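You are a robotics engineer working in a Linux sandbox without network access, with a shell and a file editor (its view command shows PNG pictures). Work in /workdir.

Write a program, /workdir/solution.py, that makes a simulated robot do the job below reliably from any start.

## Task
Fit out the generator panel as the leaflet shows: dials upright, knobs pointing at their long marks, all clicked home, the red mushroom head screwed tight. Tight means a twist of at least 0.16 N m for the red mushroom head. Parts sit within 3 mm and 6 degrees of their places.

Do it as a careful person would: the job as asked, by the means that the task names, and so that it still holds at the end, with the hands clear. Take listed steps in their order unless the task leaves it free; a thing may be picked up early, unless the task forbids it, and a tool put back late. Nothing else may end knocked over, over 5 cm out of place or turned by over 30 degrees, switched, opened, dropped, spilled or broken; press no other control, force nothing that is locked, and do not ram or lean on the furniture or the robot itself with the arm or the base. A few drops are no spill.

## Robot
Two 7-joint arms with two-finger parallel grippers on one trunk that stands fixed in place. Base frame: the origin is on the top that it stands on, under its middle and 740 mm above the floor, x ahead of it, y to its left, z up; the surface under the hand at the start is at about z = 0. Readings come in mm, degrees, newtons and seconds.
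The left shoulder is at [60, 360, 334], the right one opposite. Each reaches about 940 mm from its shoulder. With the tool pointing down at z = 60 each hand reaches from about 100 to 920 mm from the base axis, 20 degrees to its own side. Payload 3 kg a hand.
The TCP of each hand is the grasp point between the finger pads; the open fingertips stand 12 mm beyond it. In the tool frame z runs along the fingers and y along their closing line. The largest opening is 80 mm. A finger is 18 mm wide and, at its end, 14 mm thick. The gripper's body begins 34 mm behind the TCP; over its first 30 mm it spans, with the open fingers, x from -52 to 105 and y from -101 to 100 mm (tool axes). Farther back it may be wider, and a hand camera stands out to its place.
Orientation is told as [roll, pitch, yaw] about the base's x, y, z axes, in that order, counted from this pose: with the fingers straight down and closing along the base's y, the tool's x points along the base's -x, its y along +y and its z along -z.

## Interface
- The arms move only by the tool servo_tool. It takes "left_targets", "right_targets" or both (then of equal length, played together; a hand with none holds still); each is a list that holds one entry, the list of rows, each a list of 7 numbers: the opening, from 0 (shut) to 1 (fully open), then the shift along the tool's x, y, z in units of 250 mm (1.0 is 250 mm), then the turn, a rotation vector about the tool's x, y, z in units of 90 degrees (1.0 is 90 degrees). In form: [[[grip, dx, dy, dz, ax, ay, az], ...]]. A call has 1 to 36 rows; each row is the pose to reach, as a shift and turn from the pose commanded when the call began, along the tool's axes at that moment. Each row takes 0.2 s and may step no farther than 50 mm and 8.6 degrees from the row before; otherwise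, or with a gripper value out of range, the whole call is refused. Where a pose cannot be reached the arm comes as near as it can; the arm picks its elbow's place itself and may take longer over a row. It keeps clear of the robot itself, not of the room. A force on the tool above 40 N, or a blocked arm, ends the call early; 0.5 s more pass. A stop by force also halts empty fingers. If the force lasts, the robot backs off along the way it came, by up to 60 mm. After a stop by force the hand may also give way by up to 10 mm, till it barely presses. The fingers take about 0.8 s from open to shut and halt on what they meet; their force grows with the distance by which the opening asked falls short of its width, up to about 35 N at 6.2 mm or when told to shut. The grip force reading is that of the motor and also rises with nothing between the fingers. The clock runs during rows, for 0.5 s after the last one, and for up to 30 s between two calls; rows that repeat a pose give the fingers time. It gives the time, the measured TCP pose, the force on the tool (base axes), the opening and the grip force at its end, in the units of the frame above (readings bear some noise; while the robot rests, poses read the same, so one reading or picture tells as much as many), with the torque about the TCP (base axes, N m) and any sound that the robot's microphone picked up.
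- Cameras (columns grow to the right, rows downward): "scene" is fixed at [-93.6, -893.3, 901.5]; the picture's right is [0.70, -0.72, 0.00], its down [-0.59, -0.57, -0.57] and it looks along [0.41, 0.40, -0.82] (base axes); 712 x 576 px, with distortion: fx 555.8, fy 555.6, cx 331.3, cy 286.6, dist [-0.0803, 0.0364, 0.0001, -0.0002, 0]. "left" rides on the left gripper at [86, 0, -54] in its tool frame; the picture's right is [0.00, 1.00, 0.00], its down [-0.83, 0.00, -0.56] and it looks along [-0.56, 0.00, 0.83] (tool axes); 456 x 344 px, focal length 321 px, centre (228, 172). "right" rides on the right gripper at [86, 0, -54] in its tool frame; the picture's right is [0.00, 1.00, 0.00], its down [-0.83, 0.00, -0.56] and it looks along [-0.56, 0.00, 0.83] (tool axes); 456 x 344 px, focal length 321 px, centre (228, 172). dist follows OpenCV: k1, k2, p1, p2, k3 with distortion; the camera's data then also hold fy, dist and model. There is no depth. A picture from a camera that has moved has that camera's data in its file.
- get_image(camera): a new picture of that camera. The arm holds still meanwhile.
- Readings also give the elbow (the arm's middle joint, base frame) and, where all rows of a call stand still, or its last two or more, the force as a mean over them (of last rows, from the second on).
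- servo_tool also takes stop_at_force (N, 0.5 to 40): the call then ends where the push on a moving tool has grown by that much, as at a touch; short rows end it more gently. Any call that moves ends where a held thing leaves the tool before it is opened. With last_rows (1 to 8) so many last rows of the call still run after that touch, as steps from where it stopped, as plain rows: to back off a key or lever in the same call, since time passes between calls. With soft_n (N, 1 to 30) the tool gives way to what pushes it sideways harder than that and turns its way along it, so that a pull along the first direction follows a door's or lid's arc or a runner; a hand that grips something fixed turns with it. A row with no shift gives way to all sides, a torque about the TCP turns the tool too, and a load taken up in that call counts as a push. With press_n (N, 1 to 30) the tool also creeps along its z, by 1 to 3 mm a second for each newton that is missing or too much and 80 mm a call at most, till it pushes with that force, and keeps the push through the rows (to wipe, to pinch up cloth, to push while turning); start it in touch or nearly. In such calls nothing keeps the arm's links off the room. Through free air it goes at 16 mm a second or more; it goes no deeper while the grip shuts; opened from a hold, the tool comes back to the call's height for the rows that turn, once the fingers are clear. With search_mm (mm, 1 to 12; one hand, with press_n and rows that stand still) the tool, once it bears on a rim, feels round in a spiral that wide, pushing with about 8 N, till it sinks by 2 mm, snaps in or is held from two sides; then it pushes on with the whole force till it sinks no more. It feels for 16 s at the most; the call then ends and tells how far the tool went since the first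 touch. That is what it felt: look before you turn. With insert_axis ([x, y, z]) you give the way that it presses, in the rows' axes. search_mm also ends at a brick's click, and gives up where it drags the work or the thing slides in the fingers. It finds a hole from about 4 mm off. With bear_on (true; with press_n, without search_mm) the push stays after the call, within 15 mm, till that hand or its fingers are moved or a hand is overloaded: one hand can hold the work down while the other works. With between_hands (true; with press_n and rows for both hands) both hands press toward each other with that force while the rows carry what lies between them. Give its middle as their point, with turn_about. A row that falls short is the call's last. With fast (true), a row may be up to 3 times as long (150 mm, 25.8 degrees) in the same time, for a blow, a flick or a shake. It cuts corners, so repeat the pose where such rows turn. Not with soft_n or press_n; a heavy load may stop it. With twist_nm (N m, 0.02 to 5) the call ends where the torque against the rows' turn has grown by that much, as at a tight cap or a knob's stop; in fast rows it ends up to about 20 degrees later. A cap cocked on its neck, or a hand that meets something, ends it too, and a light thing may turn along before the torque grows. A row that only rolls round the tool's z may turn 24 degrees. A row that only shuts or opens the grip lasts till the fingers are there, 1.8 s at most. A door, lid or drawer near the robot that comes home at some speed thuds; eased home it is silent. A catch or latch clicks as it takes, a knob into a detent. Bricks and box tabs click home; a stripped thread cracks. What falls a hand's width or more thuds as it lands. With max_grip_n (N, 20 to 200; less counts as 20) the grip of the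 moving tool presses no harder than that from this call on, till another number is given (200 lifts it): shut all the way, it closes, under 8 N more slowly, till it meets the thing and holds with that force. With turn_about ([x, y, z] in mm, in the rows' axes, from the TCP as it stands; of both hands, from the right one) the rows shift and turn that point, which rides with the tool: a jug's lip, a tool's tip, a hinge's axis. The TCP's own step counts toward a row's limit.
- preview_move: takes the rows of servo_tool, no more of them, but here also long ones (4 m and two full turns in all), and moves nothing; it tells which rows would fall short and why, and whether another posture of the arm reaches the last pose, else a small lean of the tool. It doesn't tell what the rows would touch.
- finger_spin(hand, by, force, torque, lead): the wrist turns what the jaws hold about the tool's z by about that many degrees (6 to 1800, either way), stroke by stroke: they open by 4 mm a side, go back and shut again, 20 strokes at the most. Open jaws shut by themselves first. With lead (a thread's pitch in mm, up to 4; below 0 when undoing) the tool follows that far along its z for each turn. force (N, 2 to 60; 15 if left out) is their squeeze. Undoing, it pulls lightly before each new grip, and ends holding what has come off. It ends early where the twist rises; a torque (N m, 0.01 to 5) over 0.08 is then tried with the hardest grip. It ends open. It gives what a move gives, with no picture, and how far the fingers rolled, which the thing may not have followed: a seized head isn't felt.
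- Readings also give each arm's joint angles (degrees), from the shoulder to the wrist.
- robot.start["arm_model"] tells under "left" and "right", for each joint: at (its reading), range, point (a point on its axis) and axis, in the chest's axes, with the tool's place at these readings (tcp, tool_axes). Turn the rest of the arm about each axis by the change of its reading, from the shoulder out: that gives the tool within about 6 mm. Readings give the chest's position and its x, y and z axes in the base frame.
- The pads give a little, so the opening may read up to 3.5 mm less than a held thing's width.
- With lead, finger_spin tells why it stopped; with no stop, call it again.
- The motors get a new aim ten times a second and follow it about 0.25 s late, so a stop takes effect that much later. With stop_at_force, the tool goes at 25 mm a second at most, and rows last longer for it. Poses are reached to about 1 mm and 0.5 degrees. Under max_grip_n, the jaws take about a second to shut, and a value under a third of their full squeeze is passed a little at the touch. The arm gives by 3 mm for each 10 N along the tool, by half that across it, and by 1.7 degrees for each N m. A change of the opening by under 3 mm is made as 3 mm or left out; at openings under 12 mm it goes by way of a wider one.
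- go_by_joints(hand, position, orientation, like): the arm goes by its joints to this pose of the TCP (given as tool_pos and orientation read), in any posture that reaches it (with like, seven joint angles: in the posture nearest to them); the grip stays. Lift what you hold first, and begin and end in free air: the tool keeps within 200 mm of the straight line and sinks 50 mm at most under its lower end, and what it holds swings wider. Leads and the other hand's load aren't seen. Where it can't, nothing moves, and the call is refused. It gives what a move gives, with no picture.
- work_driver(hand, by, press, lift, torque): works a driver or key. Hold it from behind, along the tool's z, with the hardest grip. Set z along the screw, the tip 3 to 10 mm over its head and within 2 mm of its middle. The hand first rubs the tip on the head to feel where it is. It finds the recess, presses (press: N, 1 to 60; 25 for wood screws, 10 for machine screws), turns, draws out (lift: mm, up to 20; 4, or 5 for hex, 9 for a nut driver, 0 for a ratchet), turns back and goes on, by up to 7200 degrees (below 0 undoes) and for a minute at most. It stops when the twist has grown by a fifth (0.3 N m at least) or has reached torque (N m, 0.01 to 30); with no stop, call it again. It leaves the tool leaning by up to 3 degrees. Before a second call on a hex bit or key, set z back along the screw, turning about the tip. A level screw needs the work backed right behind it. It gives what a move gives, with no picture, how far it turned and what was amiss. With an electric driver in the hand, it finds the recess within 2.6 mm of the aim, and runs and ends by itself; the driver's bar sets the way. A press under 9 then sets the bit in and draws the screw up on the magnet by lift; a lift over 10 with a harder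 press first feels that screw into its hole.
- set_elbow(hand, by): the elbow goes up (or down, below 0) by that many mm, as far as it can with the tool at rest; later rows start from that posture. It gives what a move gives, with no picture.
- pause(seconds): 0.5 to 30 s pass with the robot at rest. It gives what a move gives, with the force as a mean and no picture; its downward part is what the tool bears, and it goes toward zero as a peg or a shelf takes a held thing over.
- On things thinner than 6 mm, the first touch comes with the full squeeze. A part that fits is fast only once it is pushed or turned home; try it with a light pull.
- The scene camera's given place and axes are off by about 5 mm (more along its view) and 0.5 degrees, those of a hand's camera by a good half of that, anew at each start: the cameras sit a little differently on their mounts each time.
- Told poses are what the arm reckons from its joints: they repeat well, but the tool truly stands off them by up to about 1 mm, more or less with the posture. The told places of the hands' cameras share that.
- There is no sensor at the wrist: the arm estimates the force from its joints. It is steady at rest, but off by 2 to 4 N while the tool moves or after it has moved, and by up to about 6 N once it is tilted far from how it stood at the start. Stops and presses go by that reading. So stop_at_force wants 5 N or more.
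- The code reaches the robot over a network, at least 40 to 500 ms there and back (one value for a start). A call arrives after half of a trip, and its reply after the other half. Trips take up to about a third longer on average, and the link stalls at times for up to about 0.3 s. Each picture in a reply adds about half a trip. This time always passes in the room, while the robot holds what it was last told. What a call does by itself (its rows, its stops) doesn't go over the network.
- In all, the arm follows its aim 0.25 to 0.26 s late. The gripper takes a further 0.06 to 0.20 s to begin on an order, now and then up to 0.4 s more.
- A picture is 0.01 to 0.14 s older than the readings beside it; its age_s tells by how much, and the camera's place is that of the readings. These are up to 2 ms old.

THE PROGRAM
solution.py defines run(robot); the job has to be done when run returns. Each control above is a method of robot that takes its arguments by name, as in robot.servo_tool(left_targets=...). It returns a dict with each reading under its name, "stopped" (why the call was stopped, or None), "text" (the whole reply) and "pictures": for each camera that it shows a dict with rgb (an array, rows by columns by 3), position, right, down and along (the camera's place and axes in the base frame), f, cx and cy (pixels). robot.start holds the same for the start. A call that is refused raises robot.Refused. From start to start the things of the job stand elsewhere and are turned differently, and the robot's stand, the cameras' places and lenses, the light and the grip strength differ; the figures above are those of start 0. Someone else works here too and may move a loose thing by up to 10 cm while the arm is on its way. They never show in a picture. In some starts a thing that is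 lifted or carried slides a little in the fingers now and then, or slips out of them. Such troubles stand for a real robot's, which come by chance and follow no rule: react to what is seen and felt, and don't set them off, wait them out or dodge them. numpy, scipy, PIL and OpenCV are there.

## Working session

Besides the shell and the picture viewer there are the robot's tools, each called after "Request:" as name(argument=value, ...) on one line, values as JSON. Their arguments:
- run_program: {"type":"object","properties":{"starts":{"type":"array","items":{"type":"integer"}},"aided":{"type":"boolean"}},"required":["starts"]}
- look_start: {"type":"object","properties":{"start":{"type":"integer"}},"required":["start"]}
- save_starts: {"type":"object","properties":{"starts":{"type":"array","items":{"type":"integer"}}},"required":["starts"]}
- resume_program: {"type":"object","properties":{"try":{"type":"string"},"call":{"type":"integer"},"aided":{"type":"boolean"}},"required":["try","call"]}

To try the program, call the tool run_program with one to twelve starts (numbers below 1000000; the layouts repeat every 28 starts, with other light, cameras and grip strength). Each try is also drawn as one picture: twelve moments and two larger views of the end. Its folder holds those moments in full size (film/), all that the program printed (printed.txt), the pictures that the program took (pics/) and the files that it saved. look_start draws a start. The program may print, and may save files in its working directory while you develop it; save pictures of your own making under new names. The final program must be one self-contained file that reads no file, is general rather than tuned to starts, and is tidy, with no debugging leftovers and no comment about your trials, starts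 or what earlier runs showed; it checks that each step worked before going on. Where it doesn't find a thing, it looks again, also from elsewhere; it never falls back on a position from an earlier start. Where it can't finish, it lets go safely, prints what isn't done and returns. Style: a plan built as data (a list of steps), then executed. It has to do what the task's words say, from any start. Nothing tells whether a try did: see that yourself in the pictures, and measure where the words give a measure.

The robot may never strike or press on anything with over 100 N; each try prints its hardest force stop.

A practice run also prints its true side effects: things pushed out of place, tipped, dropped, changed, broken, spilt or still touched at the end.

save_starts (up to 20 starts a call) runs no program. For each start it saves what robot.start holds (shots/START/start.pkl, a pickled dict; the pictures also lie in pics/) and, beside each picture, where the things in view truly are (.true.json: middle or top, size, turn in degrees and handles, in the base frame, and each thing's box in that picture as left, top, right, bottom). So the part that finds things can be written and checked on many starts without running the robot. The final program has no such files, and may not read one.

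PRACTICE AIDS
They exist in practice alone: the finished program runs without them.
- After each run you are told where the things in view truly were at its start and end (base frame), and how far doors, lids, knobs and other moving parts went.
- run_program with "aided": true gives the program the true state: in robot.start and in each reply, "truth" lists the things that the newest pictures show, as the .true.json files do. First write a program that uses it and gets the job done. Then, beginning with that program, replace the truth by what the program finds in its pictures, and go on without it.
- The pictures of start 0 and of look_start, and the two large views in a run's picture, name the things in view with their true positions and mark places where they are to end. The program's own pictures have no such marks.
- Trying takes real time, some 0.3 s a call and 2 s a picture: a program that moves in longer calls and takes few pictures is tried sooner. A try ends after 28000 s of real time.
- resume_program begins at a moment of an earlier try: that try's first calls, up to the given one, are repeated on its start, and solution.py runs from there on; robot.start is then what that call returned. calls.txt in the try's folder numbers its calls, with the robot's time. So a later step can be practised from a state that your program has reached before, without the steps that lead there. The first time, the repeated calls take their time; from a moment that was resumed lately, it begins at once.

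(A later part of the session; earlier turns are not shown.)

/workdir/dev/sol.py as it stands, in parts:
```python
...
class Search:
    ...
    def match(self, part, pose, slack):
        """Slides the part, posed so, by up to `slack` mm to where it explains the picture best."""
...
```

```bash
cd /workdir; ls runs/019_start3 | head -20; head -150 runs/019_start3/log.txt | cut -c1-260
```

```text
calls.txt
film
film.png
log.txt
p001.pkl
p002.pkl
p003.pkl
p004.pkl
p005.pkl
p006.pkl
p007.pkl
p008.pkl
p009.pkl
p010.pkl
p011.pkl
p012.pkl
p013.pkl
p014.pkl
p015.pkl
p016.pkl
[  1    2s]    l servo [573.2  -6.3 479.7] y0.1 l-0.0 r-0.1 w80.0 F [-0.2  1.1 -0.4]   left joints allow a turn about the tool's z of: [250.0, -80.0]
[  2    4s]    l servo [449.9 249.4 480.5] y0.1 l-0.0 r-0.1 w80.0 F [-0.2  1.5 -0.1]   left joints allow a turn about the tool's z of: [290.0, -110.0]
[  3    6s]    r go_by [ 369.2 -348.6  377.5] y2.2 l33.7 r-0.2 w80.0 F [-0.1 -2.3 -1.6]   
[  4    8s]    r PIC p001
[  4    8s] find_panel (array([ 327.5, -347.5,   50. ]), np.float64(0.0)) (0.2s)
[  5   10s]    r go_by [ 332.4 -336.7  231.6] y62.8 l24.9 r0.2 w80.0 F [ 0.3 -0.4 -1.3]   
[  6   11s]    r PIC p002
[  7   13s]    r go_by [ 367.7 -345.4  226.9] y2.4 l34.2 r0.1 w80.0 F [ 0.1 -1.4 -0.7]   
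[  8   14s]    r PIC p003
[  9   16s]    r go_by [ 334.  -357.7  231.6] y-57.6 l24.8 r0.1 w80.0 F [ 0.9 -0.9  0.5]   
[ 10   17s]    r PIC p004
[ 11   19s]    r go_by [ 336.8 -347.2  164.2] y2.7 l17.8 r0.0 w80.0 F [-0.3 -1.7 -0.7]   
[ 12   20s]    r PIC p005
[ 12   21s] calibrate [ 329.7 -349.6   50. ] yaw 0.28 mount [1.14, 0.09, 3.11, 0.3, 0.46, -0.02] err 0.26 (0.3s)
[ 13   23s]    r go_by [ 393.6 -349.6  407.2] y0.2 l-8.2 r0.2 w80.0 F [ 0.   0.2 -1.6]   
[ 14   24s]    r PIC p006
[ 14   25s] find_leaflet (array([ 508.8, -388.7,   -4.3]), np.float64(2.281586104676289), [601.0, -384.0, 133.0], -87.0) (0.6s)
[ 15   27s]    r go_by [ 234.6 -353.3  307.3] y2.4 l33.8 r-0.2 w80.0 F [-1.3 -1.4 -0.2]   
[ 16   28s]    r PIC p007
[ 17   34s]    r go_by [204.9 -53.9 307.2] y64.6 l34.3 r-0.2 w80.0 F [-0.4 -1.7 -2.3]   
[ 18   35s]    r PIC p008
[ 19   39s]    r go_by [471.  -66.1 307.2] y35.7 l33.8 r0.2 w80.0 F [ 0.5 -0.5 -1.4]   
[ 20   40s]    r PIC p009
[ 21   44s]    r go_by [ 438.9 -348.7  307. ] y1.8 l34.1 r0.1 w80.0 F [-0.3 -0.8 -0.6]   
[ 22   45s]    r PIC p010
[ 23   50s]    r go_by [ 465.1 -609.1  306.9] y-31.7 l34.1 r-0.2 w80.0 F [-0.5 -1.5 -0.8]   
[ 24   50s]    r PIC p011
[ 25   55s]    r go_by [ 210.1 -624.9  306.7] y-60.2 l34.2 r0.0 w80.0 F [0.  0.8 0.6]   
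[ 26   56s]    r PIC p012
[ 26   59s] survey 
     black meter (array([ 117.2, -129.1,    0. ]), 9)
     grey meter (array([515.4, -96.4,   0. ]), -14)
     white meter (array([396.1, -65.2,   0. ]), -2)
     yellow collar (array([ 431.4, -154.8,    0. ]), 0)
     red mushroom head (array([ 352.1, -134. ,    0. ]), 0)
     white lamp (array([ 458., -502.,    0.]), 0)
     yellow lamp (array([ 264.3, -545.4,    0. ]), 0)
     green lamp (array([ 186.9, -630.9,    0. ]), 0)
     blue lamp (array([ 463.2, -561.8,    0. ]), 0)
     red lamp (array([ 262. , -598.6,    0. ]), 0)
     green button (array([ 371.4, -575.4,   -0. ]), 9)
     red button (array([ 413.5, -636.2,    0. ]), 10)
     black button (array([ 173.5, -507.2,    0. ]), 72)
     black knob (array([ 184.1, -215.9,    0. ]), 12)
     blue knob (array([315.9, -71. ,   0. ]), 20) (33.5s)
[ 26   59s] ===== black meter
[ 26   59s] plan_grasp black meter cost 5.0 right [ 117.2 -129.1   46.9] y98.6 l20.0 r0.0 direct (0.1s)
[ 27   66s]    r go_by [ 119.1 -120.4  159.9] y98.4 l20.1 r0.2 w80.0 F [-0.2 -1.2 -2.9]   
[ 28   68s]    r servo [ 117.3 -129.3  101.4] y98.9 l19.8 r0.0 w55.9 F [ 1.4 -0.9 -1.9]   right joints allow a turn about the tool's z of: [140.0, -210.0]
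[ 30   69s]    r PIC p013
[ 30   69s] review black meter err [-0.8 -0.  -0.5] yaw 0.4 tilt 0.0/0 foot 0.0/0.0; black knob (0.2s)
[ 31   73s]    r servo [ 117.3 -128.6   47.7] y98.5 l20.1 r-0.3 w55.9 F [ 1.  -0.4 -1.9] {'stop_at_force': np.int64(8)}  right joints allow a turn about the tool's z of: [120.0, -200.0]
[ 32   74s]    r servo [ 117.6 -128.7   46.6] y98.6 l19.8 r0.1 w55.9 F [-0.1  0.4 -0.4]   right joints allow a turn about the tool's z of: [120.0, -200.0]
[ 33   76s]    r servo [ 117.6 -128.7   46.6] y98.5 l19.8 r0.2 w47.4 F [ 0.   0.2 -0.3]   right joints allow a turn about the tool's z of: [120.0, -200.0]
[ 34   78s]    r servo [ 117.4 -128.9  102. ] y98.5 l19.8 r0.2 w47.4 F [ 0.6 -0.5 -2.7]   right joints allow a turn about the tool's z of: [140.0, -200.0]
[ 35   80s]    r servo [ 119.4 -120.6  159.9] y98.5 l19.8 r0.2 w47.4 F [-0.5 -0.6 -2.9]   right joints allow a turn about the tool's z of: [170.0, -240.0]
[ 36   85s]    r go_by [ 389.3 -240.8  159.9] y90.4 l20.1 r0.1 w47.4 F [ 0.2 -0.6 -2.1]   
[ 37   87s]    r servo [ 389.3 -241.3  121.7] y90.3 l19.8 r0.0 w47.4 F [ 0.8 -1.  -2.1]   right joints allow a turn about the tool's z of: [150.0, -170.0]
[ 39   89s]    r servo [ 388.9 -241.2  108.4] y90.2 l20.0 r-0.3 w47.4 F [-0.3  0.1 -1.8] {'stop_at_force': np.int64(10)}  right joints allow a turn about the tool's z of: [150.0, -170.0]
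[ 40   91s]    r PIC p014
[ 40   91s] panel_seen shift at place [ 0.1 -0.5 -0. ] yaw -0.07 (0.0s)
[ 40   91s] load_seen black meter: prior err [0.  0.5 0.3] yaw 0.2 tilt 0.3/0 foot 61.8/61.0 || fit err [-0.5 -0.5  1.3] yaw 0.2 tilt 0.3/0 foot 62.8/61.0 || change [-0.5 -1.1  1. ] (0.0s)
[ 41   94s]    r servo [ 389.7 -240.6   99.1] y90.2 l19.9 r0.3 w47.4 F [ 1.2  0.3 -2.1]   right joints allow a turn about the tool's z of: [150.0, -170.0]
[ 42   95s]    r servo [ 390.2 -240.    97.3] y90.2 l20.1 r-0.2 w47.4 F [ 0.4 -1.6 -2.7]   right joints allow a turn about the tool's z of: [150.0, -170.0]
[ 43   97s]    r servo [ 390.1 -240.2   98.2] y90.2 l19.9 r0.3 w47.4 F [-0.5 -1.8 -2.7]   right joints allow a turn about the tool's z of: [150.0, -170.0]
[ 44  103s]    r servo [ 389.7 -240.9   68.9] y90.2 l19.7 r-0.2 w47.4 F [-1.4 -1.  -1.6] {'stop_at_force': np.int64(12)}  right joints allow a turn about the tool's z of: [150.0, -180.0]
[ 45  109s]    r servo [ 390. -241.   67.] y90.2 l19.8 r-0.1 w47.4 F [ 0.9 -0.8 -3. ] {'stop_at_force': np.int64(22)} STOP stopped in row 13 (right hand): the force on the tool changed by as mu right joints allow a turn about the tool's z of: [150.0, -180.0] |
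[ 46  110s]    r servo [ 390. -241.   67.] y90.2 l19.8 r-0.1 w47.4 F [ 4.2 -1.  -4.5]   right joints allow a turn about the tool's z of: [150.0, -180.0]
[ 47  112s]    r servo [ 390.1 -241.    67. ] y90.2 l19.8 r-0.1 w56.4 F [ 0.2 -1.  -0.3]   right joints allow a turn about the tool's z of: [150.0, -180.0]
[ 48  115s]    r servo [ 389.2 -240.7  122.7] y90.2 l19.7 r-0.1 w56.4 F [ 0.7 -2.3 -1.2]   right joints allow a turn about the tool's z of: [150.0, -170.0]
[ 49  116s]    r servo [ 389.8 -240.4  159.4] y90.2 l19.7 r-0.1 w56.4 F [-0.3 -0.6 -1.2]   right joints allow a turn about the tool's z of: [160.0, -170.0]
[ 49  116s] ===== grey meter
[ 49  116s] plan_grasp grey meter cost 1.8 right [515.4 -96.4  45.2] y76.3 l5.0 r0.0 direct (0.2s)
[ 50  119s]    r go_by [515.2 -97.  159.6] y76.2 l4.9 r0.1 w56.4 F [-0.9 -1.8 -1.3]   
[ 51  121s]    r servo [515.7 -97.2 101. ] y76.2 l4.9 r0.1 w56.4 F [ 0.4 -0.4 -0.8]   right joints allow a turn about the tool's z of: [200.0, -200.0]
[ 53  122s]    r PIC p015
[ 53  123s] review grey meter err [-0.4  0.8 -0.5] yaw 0.3 tilt 0.0/0 foot 0.0/0.0 (0.9s)
[ 54  128s]    r servo [516.3 -96.   45. ] y76.7 l5.0 r-0.3 w56.4 F [ 0.1 -0.8 -1.6] {'stop_at_force': np.int64(8)}  right joints allow a turn about the tool's z of: [200.0, -200.0]
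[ 55  130s]    r servo [514.7 -97.8  44.8] y76.2 l5.0 r0.1 w56.4 F [ 1.2 -0.8 -0.5]   right joints allow a turn about the tool's z of: [200.0, -200.0]
[ 56  131s]    r servo [515.9 -97.1  44.7] y76.2 l5.0 r0.2 w56.4 F [ 0.3 -1.5  0.2]   right joints allow a turn about the tool's z of: [200.0, -200.0]
[ 57  132s]    r servo [515.7 -96.9  46.4] y76.2 l5.0 r-0.3 w56.4 F [-0.4 -0.2  0.5]   right joints allow a turn about the tool's z of: [200.0, -200.0]
[ 58  134s]    r servo [515.7 -96.9  46.4] y76.2 l5.0 r-0.3 w47.6 F [-0.3 -0.4  0.6]   right joints allow a turn about the tool's z of: [200.0, -200.0]
[ 59  137s]    r servo [515.8 -97.2 100.6] y76.2 l5.0 r-0.3 w47.6 F [ 1.3 -0.3 -1.1]   right joints allow a turn about the tool's z of: [200.0, -200.0]
[ 60  140s]    r servo [515.4 -96.4 160.4] y76.2 l5.0 r-0.3 w47.6 F [ 0.  -1.2 -1.2]   right joints allow a turn about the tool's z of: [200.0, -170.0]
[ 61  143s]    r go_by [ 388.7 -169.7  340.2] y29.9 l9.9 r0.0 w47.6 F [ 0.  -1.8 -1.6]   
[ 62  147s]    r go_by [ 389.7 -314.5  160. ] y90.2 l5.1 r0.0 w47.6 F [-0.5 -1.7 -1.2]   
[ 63  150s]    r servo [ 389.6 -315.1  121. ] y90.5 l4.7 r0.0 w47.6 F [ 0.4 -1.4 -1.1]   right joints allow a turn about the tool's z of: [200.0, -140.0]
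[ 65  153s]    r servo [ 389.5 -314.9  108.4] y90.0 l5.2 r0.1 w47.6 F [-0.7 -1.8 -0.9] {'stop_at_force': np.int64(10)}  right joints allow a turn about the tool's z of: [190.0, -140.0]
[ 66  154s]    r PIC p016
[ 66  154s] panel_seen shift at place [ 0.1 -0.6 -0.1] yaw -0.11 (0.0s)
[ 66  154s] load_seen grey meter: prior err [ 0.5 -0.3 -0.5] yaw -0.0 tilt 0.2/0 foot 62.0/62.0 || fit err [ 0.  -0.5  0. ] yaw -0.0 tilt 0.6/0 foot 62.5/62.0 || change [-0.4 -0.3  0.5] (0.0s)
[ 67  156s]    r servo [ 390.  -315.2   99.1] y90.0 l4.7 r0.0 w47.6 F [ 0.8  0.  -1.7]   right joints allow a turn about the tool's z of: [190.0, -140.0]
[ 68  158s]    r servo [ 390.3 -316.2   97.4] y90.5 l4.7 r0.0 w47.6 F [-1.4  0.2 -1.8]   right joints allow a turn about the tool's z of: [190.0, -140.0]
[ 69  160s]    r servo [ 389.6 -315.1   98.4] y90.1 l4.3 r-0.1 w47.6 F [ 0.  -0.7 -2. ]   right joints allow a turn about the tool's z of: [190.0, -140.0]
[ 70  166s]    r servo [ 390.8 -315.5   69.3] y90.1 l4.8 r0.0 w47.6 F [-0.1 -1.2 -1.5] {'stop_at_force': np.int64(12)}  right joints allow a turn about the tool's z of: [250.0, -150.0]
[ 71  170s]    r servo [ 390.4 -315.3   66.6] y90.2 l4.9 r-0.2 w47.6 F [-2.1  0.5 -1.6] {'stop_at_force': np.int64(22)} STOP stopped in row 16 (right hand): the force on the tool changed by as mu right joints allow a turn about the tool's z of: [250.0, -150.0]
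[ 72  172s]    r servo [ 390.4 -315.3   66.6] y90.2 l4.9 r-0.2 w47.6 F [-2.4  0.3 -1.3]   right joints allow a turn about the tool's z of: [250.0, -150.0]
[ 73  174s]    r servo [ 390.7 -316.8   66.5] y90.3 l4.5 r-0.1 w56.6 F [ 0.4  0.1 -0.7]   right joints allow a turn about the tool's z of: [250.0, -150.0]
[ 74  176s]    r servo [ 390.5 -316.6  121. ] y90.2 l4.5 r-0.1 w56.6 F [ 1.  -1.1  0. ]   right joints allow a turn about the tool's z of: [200.0, -140.0]
[ 75  177s]    r servo [ 391.6 -316.5  160. ] y90.3 l4.5 r-0.1 w56.6 F [ 0.3 -1.  -1.7]   right joints allow a turn about the tool's z of: [240.0, -170.0]
[ 75  177s] ===== white meter
[ 75  177s] plan_grasp white meter cost 2.1 right [396.1 -65.2  45.2] y88.0 l5.0 r0.0 direct (0.1s)
[ 76  180s]    r go_by [395.9 -64.3 160.3] y88.2 l5.0 r0.0 w56.6 F [ 0.8 -0.9 -0.1]   
[ 77  182s]    r servo [396.3 -65.8  99.5] y88.2 l5.1 r0.0 w56.6 F [-0.2  0.1 -0.9]   right joints allow a turn about the tool's z of: [160.0, -180.0]
[ 79  184s]    r PIC p017
[ 79  185s] review white meter err [-0.4  0.2 -0.5] yaw -0.0 tilt 0.0/0 foot 0.0/0.0; red mushroom head; blue knob (0.9s)
[ 80  189s]    r servo [396.6 -66.   45.8] y87.7 l5.1 r0.0 w56.6 F [ 1.8 -2.1 -1.4] {'stop_at_force': np.int64(8)}  right joints allow a turn about the tool's z of: [210.0, -210.0]
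[ 81  190s]    r servo [396.6 -66.   45.9] y87.7 l5.1 r0.0 w56.6 F [ 1.9 -2.2 -1.3]   right joints allow a turn about the tool's z of: [210.0, -210.0]
[ 82  192s]    r servo [396.5 -66.1  44.9] y88.1 l4.6 r-0.2 w56.6 F [ 0.3 -0.7 -0.8]   right joints allow a turn about the tool's z of: [210.0, -210.0]
[ 83  194s]    r servo [396.5 -65.1  44.7] y88.1 l4.6 r-0.1 w47.6 F [ 0.2 -1.  -1.3]   right joints allow a turn about the tool's z of: [210.0, -210.0]
[ 84  197s]    r servo [395.9 -65.4  99.8] y88.1 l4.6 r-0.1 w47.6 F [ 0.8 -0.2 -1.6]   right joints allow a turn about the tool's z of: [200.0, -210.0]
[ 85  199s]    r servo [396.7 -65.3 159.8] y88.1 l4.6 r-0.1 w47.6 F [ 0.7 -0.4 -2. ]   right joints allow a turn about the tool's z of: [160.0, -160.0]
[ 86  203s]    r go_by [ 389.9 -389.   159.7] y90.0 l5.1 r0.1 w47.6 F [ 0.6 -0.9  0. ]   
[ 87  206s]    r servo [ 389.7 -387.6  119.8] y90.5 l5.1 r0.1 w47.6 F [-0.7 -0.1 -1.7]   right joints allow a turn about the tool's z of: [260.0, -130.0]
[ 89  209s]    r servo [ 390.7 -389.3  106.9] y90.5 l4.6 r-0.1 w47.6 F [ 0.2 -1.4 -0.4] {'stop_at_force': np.int64(10)}  right joints allow a turn about the tool's z of: [260.0, -130.0]
[ 90  210s]    r PIC p018
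[ 90  211s] panel_seen shift at place [-0.4 -0.6 -0.3] yaw -0.07 (0.0s)
[ 90  211s] load_seen white meter: prior err [ 0.7  0.2 -0.3] yaw 0.5 tilt 0.4/0 foot 62.2/62.0 || fit err [-0.2  0.3 -0.1] yaw 0.5 tilt 0.5/0 foot 62.4/62.0 || change [-1.  -0.3  0.2] (0.0s)
[ 91  213s]    r servo [ 389.5 -388.9   96.7] y90.0 l4.3 r-0.2 w47.6 F [ 0.7 -0.6 -1.4]   right joints allow a turn about the tool's z of: [200.0, -130.0]
[ 92  215s]    r servo [ 391.1 -389.9   97.2] y90.1 l4.1 r0.3 w47.6 F [ 1.1 -1.4 -1.7]   right joints allow a turn about the tool's z of: [200.0, -130.0]
[ 93  217s]    r servo [ 390.4 -390.1   96.2] y90.4 l3.9 r-0.1 w47.6 F [-0.5  0.1 -1.7]   right joints allow a turn about the tool's z of: [200.0, -130.0]
[ 94  225s]    r servo [ 390.5 -389.3   67.3] y90.4 l3.9 r-0.1 w47.6 F [-0.4 -0.6 -0.4] {'stop_at_force': np.int64(12)}  right joints allow a turn about the tool's z of: [260.0, -140.0]
[ 95  232s]    r servo [ 390.5 -389.1   65. ] y90.0 l4.5 r-0.1 w47.6 F [-0.2 -1.9 -0.9] {'stop_at_force': np.int64(22)} STOP stopped in row 16 (right hand): the force on the tool changed by as mu right joints allow a turn about the tool's z of: [260.0, -140.0]
[ 96  234s]    r servo [ 390.5 -389.1   65. ] y90.0 l4.5 r-0.1 w47.6 F [-0.8 -1.1 -1.3]   right joints allow a turn about the tool's z of: [260.0, -140.0]
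[ 97  236s]    r servo [ 390.5 -389.1   65. ] y90.0 l4.5 r0.0 w56.6 F [ 0.3 -1.4 -1. ]   right joints allow a turn about the tool's z of: [260.0, -140.0]
[ 98  238s]    r servo [ 389.9 -388.9  119.3] y89.9 l4.4 r0.0 w56.6 F [-0.6 -0.9  0. ]   right joints allow a turn about the tool's z of: [260.0, -130.0]
[ 99  239s]    r servo [ 391.  -389.3  160.7] y90.0 l4.4 r-0.1 w56.6 F [-0.9 -0.7 -1.5]   right joints allow a turn about the tool's z of: [250.0, -160.0]
[ 99  239s] ===== yellow collar
[ 99  240s] plan_grasp yellow collar cost 0.7 right [ 431.4 -154.8   14.5] y97.5 l0.0 r0.0 direct (0.6s)
[100  243s]    r go_by [ 431.1 -155.4  159.9] y97.5 l0.3 r-0.1 w56.6 F [ 0.2 -0.3 -0.7]   
[101  246s]    r servo [ 431.1 -153.7   69.2] y97.5 l-0.3 r0.2 w56.6 F [-0.6 -0.8  1.3]   right joints allow a turn about the tool's z of: [230.0, -190.0]
[103  247s]    r PIC p019
[103  248s] review yellow collar err [-0.9  0.5 -0.5] yaw -0.0 tilt 0.0/0 foot 0.0/0.0; red mushroom head (0.4s)
[104  252s]    r servo [ 432.4 -155.5   15.5] y97.5 l-0.1 r-0.2 w56.6 F [-0.6 -1.8 -1.2] {'stop_at_force': np.int64(8)}  right joints allow a turn about the tool's z of: [240.0, -190.0]
[105  254s]    r servo [ 432.3 -155.5   14.2] y97.5 l-0.1 r-0.2 w56.6 F [-0.8 -0.6  0.1]   right joints allow a turn about the tool's z of: [240.0, -190.0]
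[106  257s]    r servo [ 432.5 -155.6   14.2] y97.5 l0.3 r-0.1 w46.2 F [-1.1 -0.5 -0.6]   right joints allow a turn about the tool's z of: [240.0, -190.0]
[107  260s]    r servo [ 432.3 -155.3   69.6] y97.5 l0.3 r-0.1 w46.2 F [-0.2 -1.2 -0.8]   right joints allow a turn about the tool's z of: [230.0, -190.0]
[108  263s]    r servo [ 432.9 -156.6  160.1] y97.5 l0.0 r0.2 w46.2 F [ 0.1 -0.6 -1.5]   right joints allow a turn about the tool's z of: [180.0, -140.0]
[109  268s]    r go_by [ 390.2 -461.2  160.8] y135.0 l-0.1 r-0.1 w46.2 F [ 1.  -0.8 -1.5]   
[110  270s]    r servo [ 390.4 -461.4  118.1] y135.5 l-0.1 r-0.1 w46.2 F [-0.6 -1.2 -0.2]   right joints allow a turn about the tool's z of: [280.0, -60.0]
[112  275s]    r servo [ 390.6 -461.7  101. ] y135.5 l0.1 r0.4 w46.2 F [ 0.  -0.3 -0.7] {'stop_at_force': np.int64(10)}  right joints allow a turn about the tool's z of: [270.0, -50.0]
[113  276s]    r PIC p020
[113  276s] panel_seen shift at place [-1.3 -0.2 -0.8] yaw 0.08 (0.0s)
[113  276s] load_seen yellow collar: prior err [0.5 0.3 0.3] yaw 0.0 tilt 0.4/1 foot 86.8/87.0 || fit err [-0.3  0.5  0.3] yaw -0.0 tilt 1.0/1 foot 86.8/87.0 || change [-0.8  0.2 -0. ] (0.0s)
[114  279s]    r servo [ 389.4 -461.1   89.6] y135.5 l1.0 r-0.1 w46.2 F [1.  0.4 0.6]   right joints allow a turn about the tool's z of: [270.0, -50.0]
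[115  280s]    r servo [ 390.2 -462.    89.8] y135.0 l1.0 r-0.1 w46.2 F [ 0.  -0.4  0.2]   right joints allow a turn about the tool's z of: [270.0, -50.0]
[116  282s]    r servo [ 389.4 -461.6   90.2] y135.5 l1.0 r-0.1 w46.2 F [ 1.1 -0.6 -1.7]   right joints allow a turn about the tool's z of: [270.0, -50.0]
[117  291s]    r servo [ 390.  -461.8   64.3] y135.5 l1.0 r-0.1 w46.0 F [-0.1 -1.1  0.2] {'stop_at_force': np.int64(8)} STOP stopped in row 20 (right hand): the force on the tool changed by as mu right joints allow a turn about the tool's z of: [320.0, -110.0]
[118  293s]    r servo [ 390.1 -461.9   64.3] y135.5 l1.0 r-0.1 w56.1 F [ 0.  -0.9 -0.1]   right joints allow a turn about the tool's z of: [320.0, -110.0]
[119  295s]    r servo [ 389.6 -461.3  118.9] y135.5 l1.0 r-0.1 w56.1 F [-0.1 -1.4 -0.3]   right joints allow a turn about the tool's z of: [280.0, -60.0]
```

View /workdir/runs/019_start3/film.png

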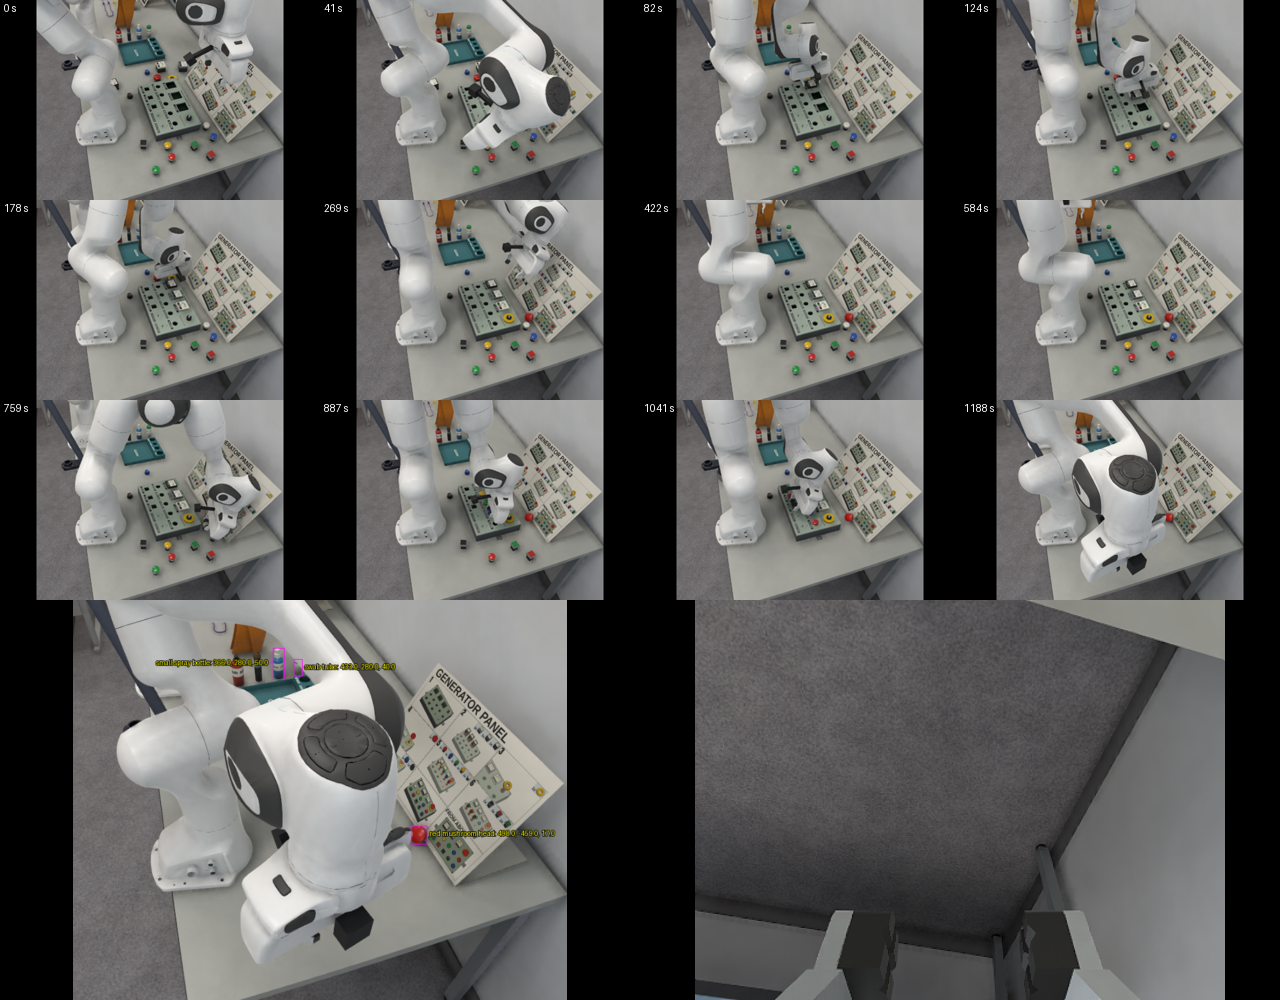

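```bash
cd /workdir; sed -i 's/    extra = \[l for l in r\[.text.\].split(.\\n.) if not l.startswith((/    extra = [l for l in r["text"].split("\\n") if "joints allow" not in l and not l.startswith((/' dev/debug.py; grep -n "extra =" dev/debug.py | cut -c1-200
cat > dev/lg.sh <<'EOF'
#!/bin/bash
# lg.sh run from to
sed -E "s/ +(right|left) joints allow a turn about the tool's z of: \[[^]]*\]//; s/np\.(int|float)64//g; s/STOP stopped in row/STOP row/; s/\(right hand\): the force on the tool changed by as mu//; s/'stop_at_force': /sf/" /workdir/runs/$1*/log.txt | awk -v a=${2:-0} -v b=${3:-99999} '{ if (match($0,/^\[ *[0-9]+/)) n=substr($0,2,RLENGTH-1)+0; if (n>=a && n<=b) print }' | cut -c1-${4:-230}
EOF
chmod +x dev/lg.sh; dev/lg.sh 019 120 140; dev/lg.sh 019 | grep -E "=====|plan_grasp|load_seen|panel_seen|FEEL|PRINT|END|STOP" | tail -n +22 | grep -v "not in sight"
```

```text
27:    extra = [l for l in r["text"].split("\n") if "joints allow" not in l and not l.startswith(('left_', 'right_', 'chest', 't:', 'truth', 'stopped')) and l.strip()]
[120  297s]    r servo [ 390.3 -461.6  160.3] y135.5 l1.1 r-0.1 w56.1 F [ 0.7 -1.8 -1.1]
[120  297s] ===== red mushroom head
[120  297s] plan_grasp red mushroom head cost 0.8 right [ 354.7 -136.9   21. ] y67.5 l0.0 r0.0 direct (0.8s)
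[121  303s]    r go_by [ 354.4 -137.1  160.2] y67.5 l-0.1 r0.1 w56.1 F [-0.4 -0.2 -1.4]   
[122  305s]    r servo [ 354.7 -137.2   75.5] y67.6 l0.1 r-0.3 w48.1 F [-1.1 -0.2 -1.2]
[124  307s]    r PIC p021
[124  307s] review red mushroom head err [-0.4 -1.4 -0. ] yaw 0.0 tilt 0.0/0 foot -0.0/0.0; blue knob (0.4s)
[125  311s]    r servo [ 353.7 -136.    21.8] y67.5 l0.1 r0.2 w48.1 F [ 0.7 -0.5 -0.3] {sf(8)}
[126  312s]    r servo [ 353.7 -136.    20.7] y67.5 l0.1 r0.2 w48.1 F [ 0.8 -0.1 -1.1]
[127  315s]    r servo [ 353.8 -135.9   20.7] y67.5 l0.0 r-0.2 w38.4 F [ 1.1 -1.4 -0.2]
[128  318s]    r servo [ 352.9 -136.6   75.8] y67.5 l0.0 r-0.2 w38.4 F [ 1.1 -1.1 -1.8]
[129  320s]    r servo [ 354.1 -136.5  160.2] y67.5 l0.1 r-0.2 w38.4 F [-0.2 -1.   0. ]
[130  325s]    r go_by [ 390.4 -461.5  160. ] y-14.8 l0.1 r-0.1 w38.4 F [ 0.5 -0.3 -0.1]   
[131  327s]    r servo [ 391.2 -461.7  140.9] y-14.7 l0.1 r-0.1 w38.4 F [-0.4 -0.8 -0.4]
[133  330s]    r servo [ 391.6 -460.8  106.6] y-14.7 l-0.3 r-0.1 w38.4 F [-0.1 -0.9 -1.3] {sf(10)}
[134  331s]    r PIC p022
[134  331s] panel_seen shift at place [-1.  -1.1  2.4] yaw -0.93 (0.0s)
[134  331s] load_seen red mushroom head: prior err [-0.9  0.3  2.9] yaw 0.0 tilt 0.3/0 foot 85.9/83.0 || fit err [-2.5  0.6  1.7] yaw 0.0 tilt 1.6/0 foot 84.7/83.0 || change [-1.4  0.3 -1.2] (0.0s)
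[135  333s]    r servo [ 390.6 -462.7  100.8] y-15.6 l1.2 r0.4 w38.4 F [ 0.3 -1.  -1.6]
[136  335s]    r servo [ 392.1 -462.9  101. ] y-15.6 l1.7 r-0.1 w38.4 F [-0.3 -0.3 -2.1]
[137  337s]    r servo [ 391.9 -462.8  100.9] y-15.6 l1.2 r-0.1 w38.4 F [ 0.3 -0.5 -0.6]
[138  340s]    r servo [ 392.4 -462.9   97.4] y-15.6 l1.2 r-0.1 w38.4 F [ 0.2  0.1 -0.3] {sf(7)} STOP row 7 c
[139  363s]    r finge [ 392.8 -460.8  106.2] y64.1 l0.1 r1.0 w0.0 F [-0.7 -1.2 -0.5] {'by': (1500), 'lead': (1.2), 'force': (20), 'torque': (0.4)} STOP the grip shut on nothing fingers rolled: 100.0 | strokes: 2
[140  366s]    r finge [ 392.7 -460.8  106.2] y64.1 l0.1 r1.0 w0.0 F [-0.6 -1.2 -0.6] {'by': (1500), 'lead': (1.2), 'force': (20), 'torque': (0.4)} STOP the jaws are shut, and hold nothing fingers rolled: 0.0 | strokes: 0
[120  297s] plan_grasp red mushroom head cost 0.8 right [ 354.7 -136.9   21. ] y67.5 l0.0 r0.0 direct (0.8s)
[134  331s] panel_seen shift at place [-1.  -1.1  2.4] yaw -0.93 (0.0s)
[134  331s] load_seen red mushroom head: prior err [-0.9  0.3  2.9] yaw 0.0 tilt 0.3/0 foot 85.9/83.0 || fit err [-2.5  0.6  1.7] yaw 0.0 tilt 1.6/0 foot 84.7/83.0 || change [-1.4  0.3 -1.2] (0.0s)
[138  340s]    r servo [ 392.4 -462.9   97.4] y-15.6 l1.2 r-0.1 w38.4 F [ 0.2  0.1 -0.3] {sf(7)} STOP row 7 c
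[139  363s]    r finge [ 392.8 -460.8  106.2] y64.1 l0.1 r1.0 w0.0 F [-0.7 -1.2 -0.5] {'by': (1500), 'lead': (1.2), 'force': (20), 'torque': (0.4)} STOP the grip shut on nothing fingers rolled: 100.0 | strokes: 2
[140  366s]    r finge [ 392.7 -460.8  106.2] y64.1 l0.1 r1.0 w0.0 F [-0.6 -1.2 -0.6] {'by': (1500), 'lead': (1.2), 'force': (20), 'torque': (0.4)} STOP the jaws are shut, and hold nothing fingers rolled: 0.0 | strokes: 0
[141  367s] PRINT red mushroom head: the red mushroom head slipped out of the fingers
[307  742s]    r go_by [331.2   0.5 300.1] y60.6 l61.0 r-9.6 w79.8 F [-2.5 -0.6 -3.5]  STOP stopped (left hand): the force on the tool passed its limit at 40 N (t stops so far: 1, the hardest at 40 N
[437 1041s] ===== white lamp
[437 1041s] plan_grasp white lamp cost 0.5 right [ 458.7 -500.9   41.2] y-22.5 l25.0 r0.0 direct (0.7s)
[453 1070s] panel_seen shift at place [0.5 0.1 0. ] yaw -0.05 (0.0s)
[453 1070s] load_seen white lamp: prior err [-0.1  0.2 -0.2] yaw -0.0 tilt 0.3/1 foot 61.8/62.0 || fit err [-1.5 -0.2  2. ] yaw 0.0 tilt 0.1/1 foot 64.0/62.0 || change [-1.5 -0.5  2.2] (0.0s)
[457 1078s]    r servo [ 325.6 -233.2   89.6] y22.9 l24.8 r-0.0 w27.1 F [-2.1 -0.7  0.2] {sf(12)} STOP row 4 c | stops so far: 1, the hardest at 40 N
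[457 1078s] FEEL_IN
[458 1085s]    r servo [ 324.8 -233.5   67.3] y22.9 l24.6 r-0.3 w27.1 F [ 0.5 -0.9  0. ] {'press_n': (12), 'search_mm': (2.5), 'insert_axis': array([-0.4,  0. ,  0.9])} STOP row 4 (right hand): it sank and bears again, or is held 
[461 1089s] ===== yellow lamp
[461 1089s] plan_grasp yellow lamp cost 0.8 right [ 264.5 -545.6   41.2] y-45.0 l25.0 r0.0 direct (0.9s)
[475 1117s] panel_seen shift at place [-0.  -0.1  0.1] yaw -0.04 (0.0s)
[475 1117s] load_seen yellow lamp: prior err [ 0.3 -0.2  0.2] yaw 0.0 tilt 0.1/0 foot 62.2/62.0 || fit err [-1.5 -0.6  1.7] yaw 0.0 tilt 0.7/0 foot 63.7/62.0 || change [-2.  -0.5  1.5] (0.0s)
[480 1134s]    r servo [ 325.1 -291.5   67.8] y23.1 l24.4 r0.0 w27.1 F [-2.4 -1.9 -2.1] {sf(22)} STOP row 10  | heard: snap | stops so far: 1, the hardest at 40 N
[484 1140s] ===== green lamp
[484 1141s] plan_grasp green lamp cost 0.9 right [ 187.7 -630.9   40.9] y-67.5 l20.0 r0.0 direct (1.1s)
[497 1170s] panel_seen shift at place [-0.2 -0.1 -0.2] yaw -0.02 (0.0s)
[497 1170s] load_seen green lamp: prior err [ 0.  -0.1  4.4] yaw 0.0 tilt 0.2/0 foot 62.4/58.0 || fit err [-1.4 -0.   4.4] yaw -0.0 tilt 4.2/0 foot 62.5/58.0 || change [-2.9  0.1  0.1] (0.0s)
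[501 1180s]    r servo [ 324.6 -349.6   93.4] y0.1 l15.8 r-0.2 w26.7 F [-0.2  0.4 -1.1] {sf(12)} STOP row 3 c | stops so far: 1, the hardest at 40 N
[501 1180s] FEEL_IN
[502 1191s]    r servo [ 324.3 -349.8   70. ] y0.7 l16.1 r0.1 w26.7 F [-0.2 -1.2 -0.3] {'press_n': (12), 'search_mm': (2.5), 'insert_axis': array([-0.3,  0. ,  1. ])} STOP row 4 (right hand): it sank and bears again, or is held fr
[505 1195s] ===== blue lamp
[505 1195s] plan_grasp blue lamp cost 2.3 right [ 463.2 -562.1   40.4] y-30.0 l15.0 r0.0 direct (0.5s)
[519 1223s] panel_seen shift at place [-0.3 -0.2 -0.1] yaw 0.01 (0.0s)
[519 1223s] load_seen blue lamp: prior err [-0.6  0.2  0.3] yaw 0.0 tilt 0.1/0 foot 62.3/62.0 || fit err [-1.8  0.   2.1] yaw 0.0 tilt 0.1/0 foot 64.1/62.0 || change [-1.1 -0.2  1.8] (0.0s)
[524 1241s]    r servo [ 324.7 -407.6   66.2] y-7.4 l15.1 r0.3 w27.1 F [-1.7  0.3  1.7] {sf(22)} STOP row 13  | heard: snap | stops so far: 1, the hardest at 40 N
[528 1247s] ===== red lamp
[528 1248s] plan_grasp red lamp cost 5.5 right [ 261.8 -598.6   41.4] y-52.5 l30.0 r0.0 direct (0.9s)
[542 1277s] panel_seen shift at place [-0.7 -0.3 -0.2] yaw -0.04 (0.0s)
[542 1277s] load_seen red lamp: prior err [0.5 0.5 0.2] yaw -0.0 tilt 0.0/0 foot 62.2/62.0 || fit err [-0.1  0.3  0.5] yaw -0.0 tilt 1.0/0 foot 62.5/62.0 || change [-0.5  0.2  0.3] (0.0s)
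[547 1294s]    r servo [ 325.4 -465.4   68. ] y-112.6 l28.7 r0.1 w27.1 F [1.9 0.2 1.6] {sf(22)} STOP row 15  | heard: snap | stops so far: 1, the hardest at 40 N
[551 1300s] ===== green button
[551 1300s] plan_grasp green button cost 1.5 right [ 370.2 -575.9   41.4] y-81.1 l30.0 r0.0 direct (0.1s)
[565 1328s] panel_seen shift at place [0.6 0.3 0. ] yaw -0.04 (0.0s)
[565 1328s] load_seen green button: prior err [0.1 0.6 0.2] yaw -0.7 tilt 0.2/1 foot 62.2/62.0 || fit err [-0.3  0.7  1. ] yaw -0.7 tilt 0.4/1 foot 63.0/62.0 || change [-0.6  0.1  0.8] (0.0s)
[569 1342s]    r servo [ 268.1 -233.7   67.8] y0.3 l29.9 r-0.2 w27.1 F [-1.6 -2.2 -0.5] {sf(22)} STOP row 13  | heard: snap | stops so far: 1, the hardest at 40 N
[573 1348s] ===== red button
[573 1348s] plan_grasp red button cost 1.4 right [ 413.6 -636.2   41.4] y-78.4 l30.0 r0.0 direct (0.2s)
[586 1374s] panel_seen shift at place [ 0.4  0.3 -0.2] yaw -0.05 (0.0s)
[586 1374s] load_seen red button: prior err [-0.   0.4 -0.2] yaw -0.5 tilt 0.3/0 foot 61.8/62.0 || fit err [-0.8  0.3  1.1] yaw -0.3 tilt 0.6/0 foot 63.1/62.0 || change [-1.  -0.1  1.3] (0.0s)
[590 1383s]    r servo [ 268.3 -292.    89.3] y-0.0 l29.4 r0.0 w27.1 F [-1.9  0.1 -0.9] {sf(12)} STOP row 4 c | stops so far: 1, the hardest at 40 N
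[590 1383s] FEEL_IN
[591 1392s]    r servo [ 268.5 -291.2   69.1] y-0.2 l29.2 r-0.3 w27.1 F [-1.6 -1.9 -1. ] {'press_n': (12), 'search_mm': (2.5), 'insert_axis': array([-0.5,  0. ,  0.9])} STOP row 4 (right hand): it sank and bears again, or is held 
[592 1396s]    r servo [ 268.4 -291.8   67.9] y-0.0 l29.4 r0.0 w27.1 F [-0.7 -2.9  0.3] {sf(22)} STOP row 12  | heard: snap | stops so far: 1, the hardest at 40 N
[596 1402s] ===== black button
[596 1402s] plan_grasp black button cost 5.4 right [ 173.3 -506.2   41.5] y-18.2 l35.0 r0.0 direct (0.1s)
[612 1430s] panel_seen shift at place [ 0.2  0.1 -0.1] yaw -0.03 (0.0s)
[612 1430s] load_seen black button: prior err [0.5 0.3 0.4] yaw -0.7 tilt 0.3/1 foot 61.4/61.0 || fit err [-1.2  0.   1.1] yaw -0.7 tilt 3.2/1 foot 62.1/61.0 || change [-2.7 -0.3  0.7] (0.0s)
[617 1447s]    r servo [ 268.3 -349.7   67.7] y0.2 l32.3 r-0.1 w27.1 F [-2.2 -2.7 -0.8] {sf(22)} STOP row 14  | heard: snap | stops so far: 1, the hardest at 40 N
[621 1454s] ===== black knob
[621 1458s] plan_grasp black knob cost 11.4 left [ 184.2 -216.2   18.2] y-174.1 l5.0 r0.0 RELAY (3.5s)
[631 1480s] PRINT black knob: go_by_joints was refused: it found no way there; nothing moved
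[631 1484s] plan_grasp black knob cost 12.2 left [ 184.2 -216.2   17.5] y5.9 l0.0 r0.0 RELAY (3.6s)
[647 1533s]    l servo [207.7 -65.7  17.6] y90.3 l-0.1 r0.0 w24.6 F [0.5 0.3 2. ] {sf(6)} STOP row 11 (left hand): the force on the tool changed by as muc | stops so far: 1, the hardest at 40 N
[650 1539s] plan_grasp black knob cost 1.2 right [208.  -66.   20.4] y75.0 l30.0 r0.0 direct (1.0s)
[664 1583s] panel_seen shift at place [-0.2 -0.  -0.1] yaw -0.04 (0.0s)
[664 1583s] load_seen black knob: prior err [0.8 0.6 0.2] yaw 0.4 tilt 0.2/0 foot 75.7/76.0 || fit err [0.4 0.4 0.3] yaw -0.2 tilt 0.1/0 foot 75.8/76.0 || change [-0.5 -0.2  0.1] (0.0s)
[668 1600s]    r servo [ 269.  -408.    70.5] y-21.6 l30.0 r0.1 w23.5 F [-1.2 -1.1 -2.7] {sf(22)} STOP row 13  | heard: snap | stops so far: 1, the hardest at 40 N
[672 1606s] ===== blue knob
[672 1607s] plan_grasp blue knob cost 1.2 right [316.6 -70.5  20.4] y12.4 l30.0 r-0.0 direct (1.0s)
[688 1642s] panel_seen shift at place [-0.4 -0.  -0.2] yaw -0.01 (0.0s)
[688 1642s] load_seen blue knob: prior err [-0.2  0.1 -0.4] yaw -0.9 tilt 0.3/0 foot 75.1/75.0 || fit err [-0.8  0.   1.1] yaw -0.7 tilt 0.3/0 foot 76.6/75.0 || change [-0.6 -0.1  1.5] (0.0s)
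[693 1659s]    r servo [ 268.1 -465.8   70.5] y-7.5 l30.0 r-0.2 w24.6 F [-2.  -1.6  1.2] {sf(22)} STOP row 14  | heard: snap | stops so far: 1, the hardest at 40 N
[698 1667s] END
```

```bash
cd /workdir; sed -n 36,48p runs/019_start3/calls.txt | cut -c1-400; ls runs/019_start3 | grep -v pkl; ls runs/019_start3/pics | head -3; dev/lg.sh 019 303 310; dev/lg.sh 019 621 650
```

```text
36 63.1 s go_by_joints
37 64.4 s servo_tool
38 64.7 s preview_move
39 66.2 s servo_tool
40 66.5 s get_image
41 68.2 s servo_tool
42 69.4 s servo_tool
43 70.6 s servo_tool
44 75.4 s servo_tool
45 78.8 s servo_tool
46 79.8 s servo_tool
47 81.9 s servo_tool
48 83.5 s servo_tool
calls.txt
film
film.png
log.txt
pics
printed.txt
solution.py
000_left.json
000_left.png
000_right.json
[303  732s]    r go_by [320.4  38.8 309. ] y56.8 l24.2 r-0.2 w79.8 F [-0.3 -0.7 -1.8]   
[304  734s]    r PIC p100
[304  734s] review blue knob (0.2s)
[305  738s]    r go_by [ 514.9 -162.   307.2] y23.3 l34.0 r0.1 w79.8 F [-1.3 -2.  -2.1]   
[306  739s]    r PIC p101
[306  739s] review blue knob (0.3s)
[307  742s]    r go_by [331.2   0.5 300.1] y60.6 l61.0 r-9.6 w79.8 F [-2.5 -0.6 -3.5]  STOP stopped (left hand): the force on the tool passed its limit at 40 N (t stops so far: 1, the hardest at 40 N
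[308  745s]    r go_by [174.4  36.6 309.5] y73.8 l24.1 r0.1 w79.8 F [ 0.3 -1.4 -1.7]   stops so far: 1, the hardest at 40 N
[309  746s]    r PIC p102
[309  746s] review blue knob (0.2s)
[309  746s] PRINT red mushroom head: the red mushroom head is not in sight
[310  751s]    r go_by [ 429.5 -472.6  237.4] y-16.9 l34.2 r0.2 w79.8 F [-1.  -0.4 -0.3]   stops so far: 1, the hardest at 40 N
[621 1454s]    r servo [ 289.1 -348.3  160.6] y-0.0 l31.8 r-0.1 w36.1 F [-0.3 -1.4 -1. ] | stops so far: 1, the hardest at 40 N
[621 1454s] ===== black knob
[621 1458s] plan_grasp black knob cost 11.4 left [ 184.2 -216.2   18.2] y-174.1 l5.0 r0.0 RELAY (3.5s)
[622 1464s]    r go_by [ 165.  -745.3  330.1] y-75.1 l0.0 r0.1 w36.1 F [-0.4 -1.   1. ]   stops so far: 1, the hardest at 40 N
[623 1467s]    l go_by [ 256.7 -127.1  231.4] y-9.4 l24.9 r0.0 w80.0 F [ 0.  -0.5  2.5]   stops so far: 1, the hardest at 40 N
[624 1468s]    l PIC p183
[625 1471s]    l go_by [ 259.4 -163.2  227.5] y-69.4 l34.0 r0.2 w80.0 F [0.1 0.8 1.2]   stops so far: 1, the hardest at 40 N
[626 1471s]    l PIC p184
[627 1474s]    l go_by [ 237.8 -134.9  231.6] y-129.1 l24.8 r-0.1 w80.0 F [ 1.2  0.7 -0.8]   stops so far: 1, the hardest at 40 N
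[628 1475s]    l PIC p185
[629 1478s]    l go_by [ 241.  -115.7  163.9] y-69.2 l8.1 r0.1 w80.0 F [0.9 1.2 0.4]   stops so far: 1, the hardest at 40 N
[630 1479s]    l PIC p186
[630 1479s] calibrate [ 330.3 -349.6   50. ] yaw 0.26 mount [-0.79, -0.36, -3.62, 0.05, -0.26, 0.05] err 0.11 (0.2s)
[631 1480s]    l go_by_joints REFUSED go_by_joints was refused: it found no way there; nothing moved
[631 1480s] PRINT black knob: go_by_joints was refused: it found no way there; nothing moved
[631 1484s] plan_grasp black knob cost 12.2 left [ 184.2 -216.2   17.5] y5.9 l0.0 r0.0 RELAY (3.6s)
[632 1490s]    l go_by [ 184.4 -215.8  159.9] y6.0 l0.1 r-0.1 w80.0 F [-0.6 -0.3  0. ]   stops so far: 1, the hardest at 40 N
[633 1491s]    l servo [ 184.  -215.9   72.3] y5.9 l-0.1 r0.3 w32.9 F [ 0.  -0.5  1. ] | stops so far: 1, the hardest at 40 N
[635 1493s]    l PIC p187
[635 1493s] review black knob err [ 0.  -0.1 -0.5] yaw 0.4 tilt 0.0/0 foot 0.0/0.0 (0.1s)
[636 1496s]    l servo [ 185.4 -216.8   17.9] y4.9 l0.1 r-0.2 w32.9 F [-0.5 -0.3 -0.4] {sf(8)} | stops so far: 1, the hardest at 40 N
[637 1497s]    l servo [ 185.4 -216.8   17.9] y4.9 l0.1 r-0.2 w32.9 F [-0.5 -0.3 -0.3] | stops so far: 1, the hardest at 40 N
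[638 1498s]    l servo [ 184.7 -215.6   16.7] y4.9 l-0.1 r0.2 w32.9 F [-0.1 -0.5 -0.1] | stops so far: 1, the hardest at 40 N
[639 1499s]    l servo [ 184.6 -215.6   18. ] y4.9 l-0.1 r0.2 w32.9 F [-0.5 -0.3 -0.3] | stops so far: 1, the hardest at 40 N
[640 1500s]    l servo [ 184.6 -215.6   17.9] y4.9 l-0.1 r0.2 w24.6 F [-0.5 -0.4 -0.2] | stops so far: 1, the hardest at 40 N
[641 1503s]    l servo [ 185.  -215.8   72.4] y4.9 l-0.1 r0.1 w24.6 F [-0.7 -0.8 -1.1] | stops so far: 1, the hardest at 40 N
[642 1505s]    l servo [ 184.9 -215.2  160. ] y4.9 l-0.1 r0.1 w24.6 F [ 1.1  0.1 -0.8] | stops so far: 1, the hardest at 40 N
[643 1519s]    l go_by [208.2 -66.  160. ] y90.2 l0.2 r-0.1 w24.6 F [-0.1  2.   1. ]   stops so far: 1, the hardest at 40 N
[644 1522s]    l servo [207.8 -66.9  72.8] y89.8 l-0.1 r0.0 w24.6 F [-0.1  2.4 -0.6] | stops so far: 1, the hardest at 40 N
[646 1527s]    l servo [207.7 -66.1  30. ] y89.8 l-0.1 r0.0 w24.6 F [ 1.5  1.4 -0.3] {sf(10)} | stops so far: 1, the hardest at 40 N
[647 1533s]    l servo [207.7 -65.7  17.6] y90.3 l-0.1 r0.0 w24.6 F [0.5 0.3 2. ] {sf(6)} STOP row 11 (left hand): the force on the tool changed by as muc | stops so far: 1, the hardest at 40 N
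[648 1534s]    l servo [207.7 -65.7  17.5] y90.3 l-0.1 r0.0 w33.6 F [0.5 0.2 1.6] | stops so far: 1, the hardest at 40 N
[649 1536s]    l servo [208.  -65.6  72.7] y90.2 l-0.1 r0.0 w33.6 F [-0.6  0.4  0.2] | stops so far: 1, the hardest at 40 N
[650 1538s]    l servo [207.8 -65.5 160.2] y90.3 l0.0 r0.0 w33.6 F [-0.8  0.6 -0.3] | stops so far: 1, the hardest at 40 N
[650 1539s] plan_grasp black knob cost 1.2 right [208.  -66.   20.4] y75.0 l30.0 r0.0 direct (1.0s)
```

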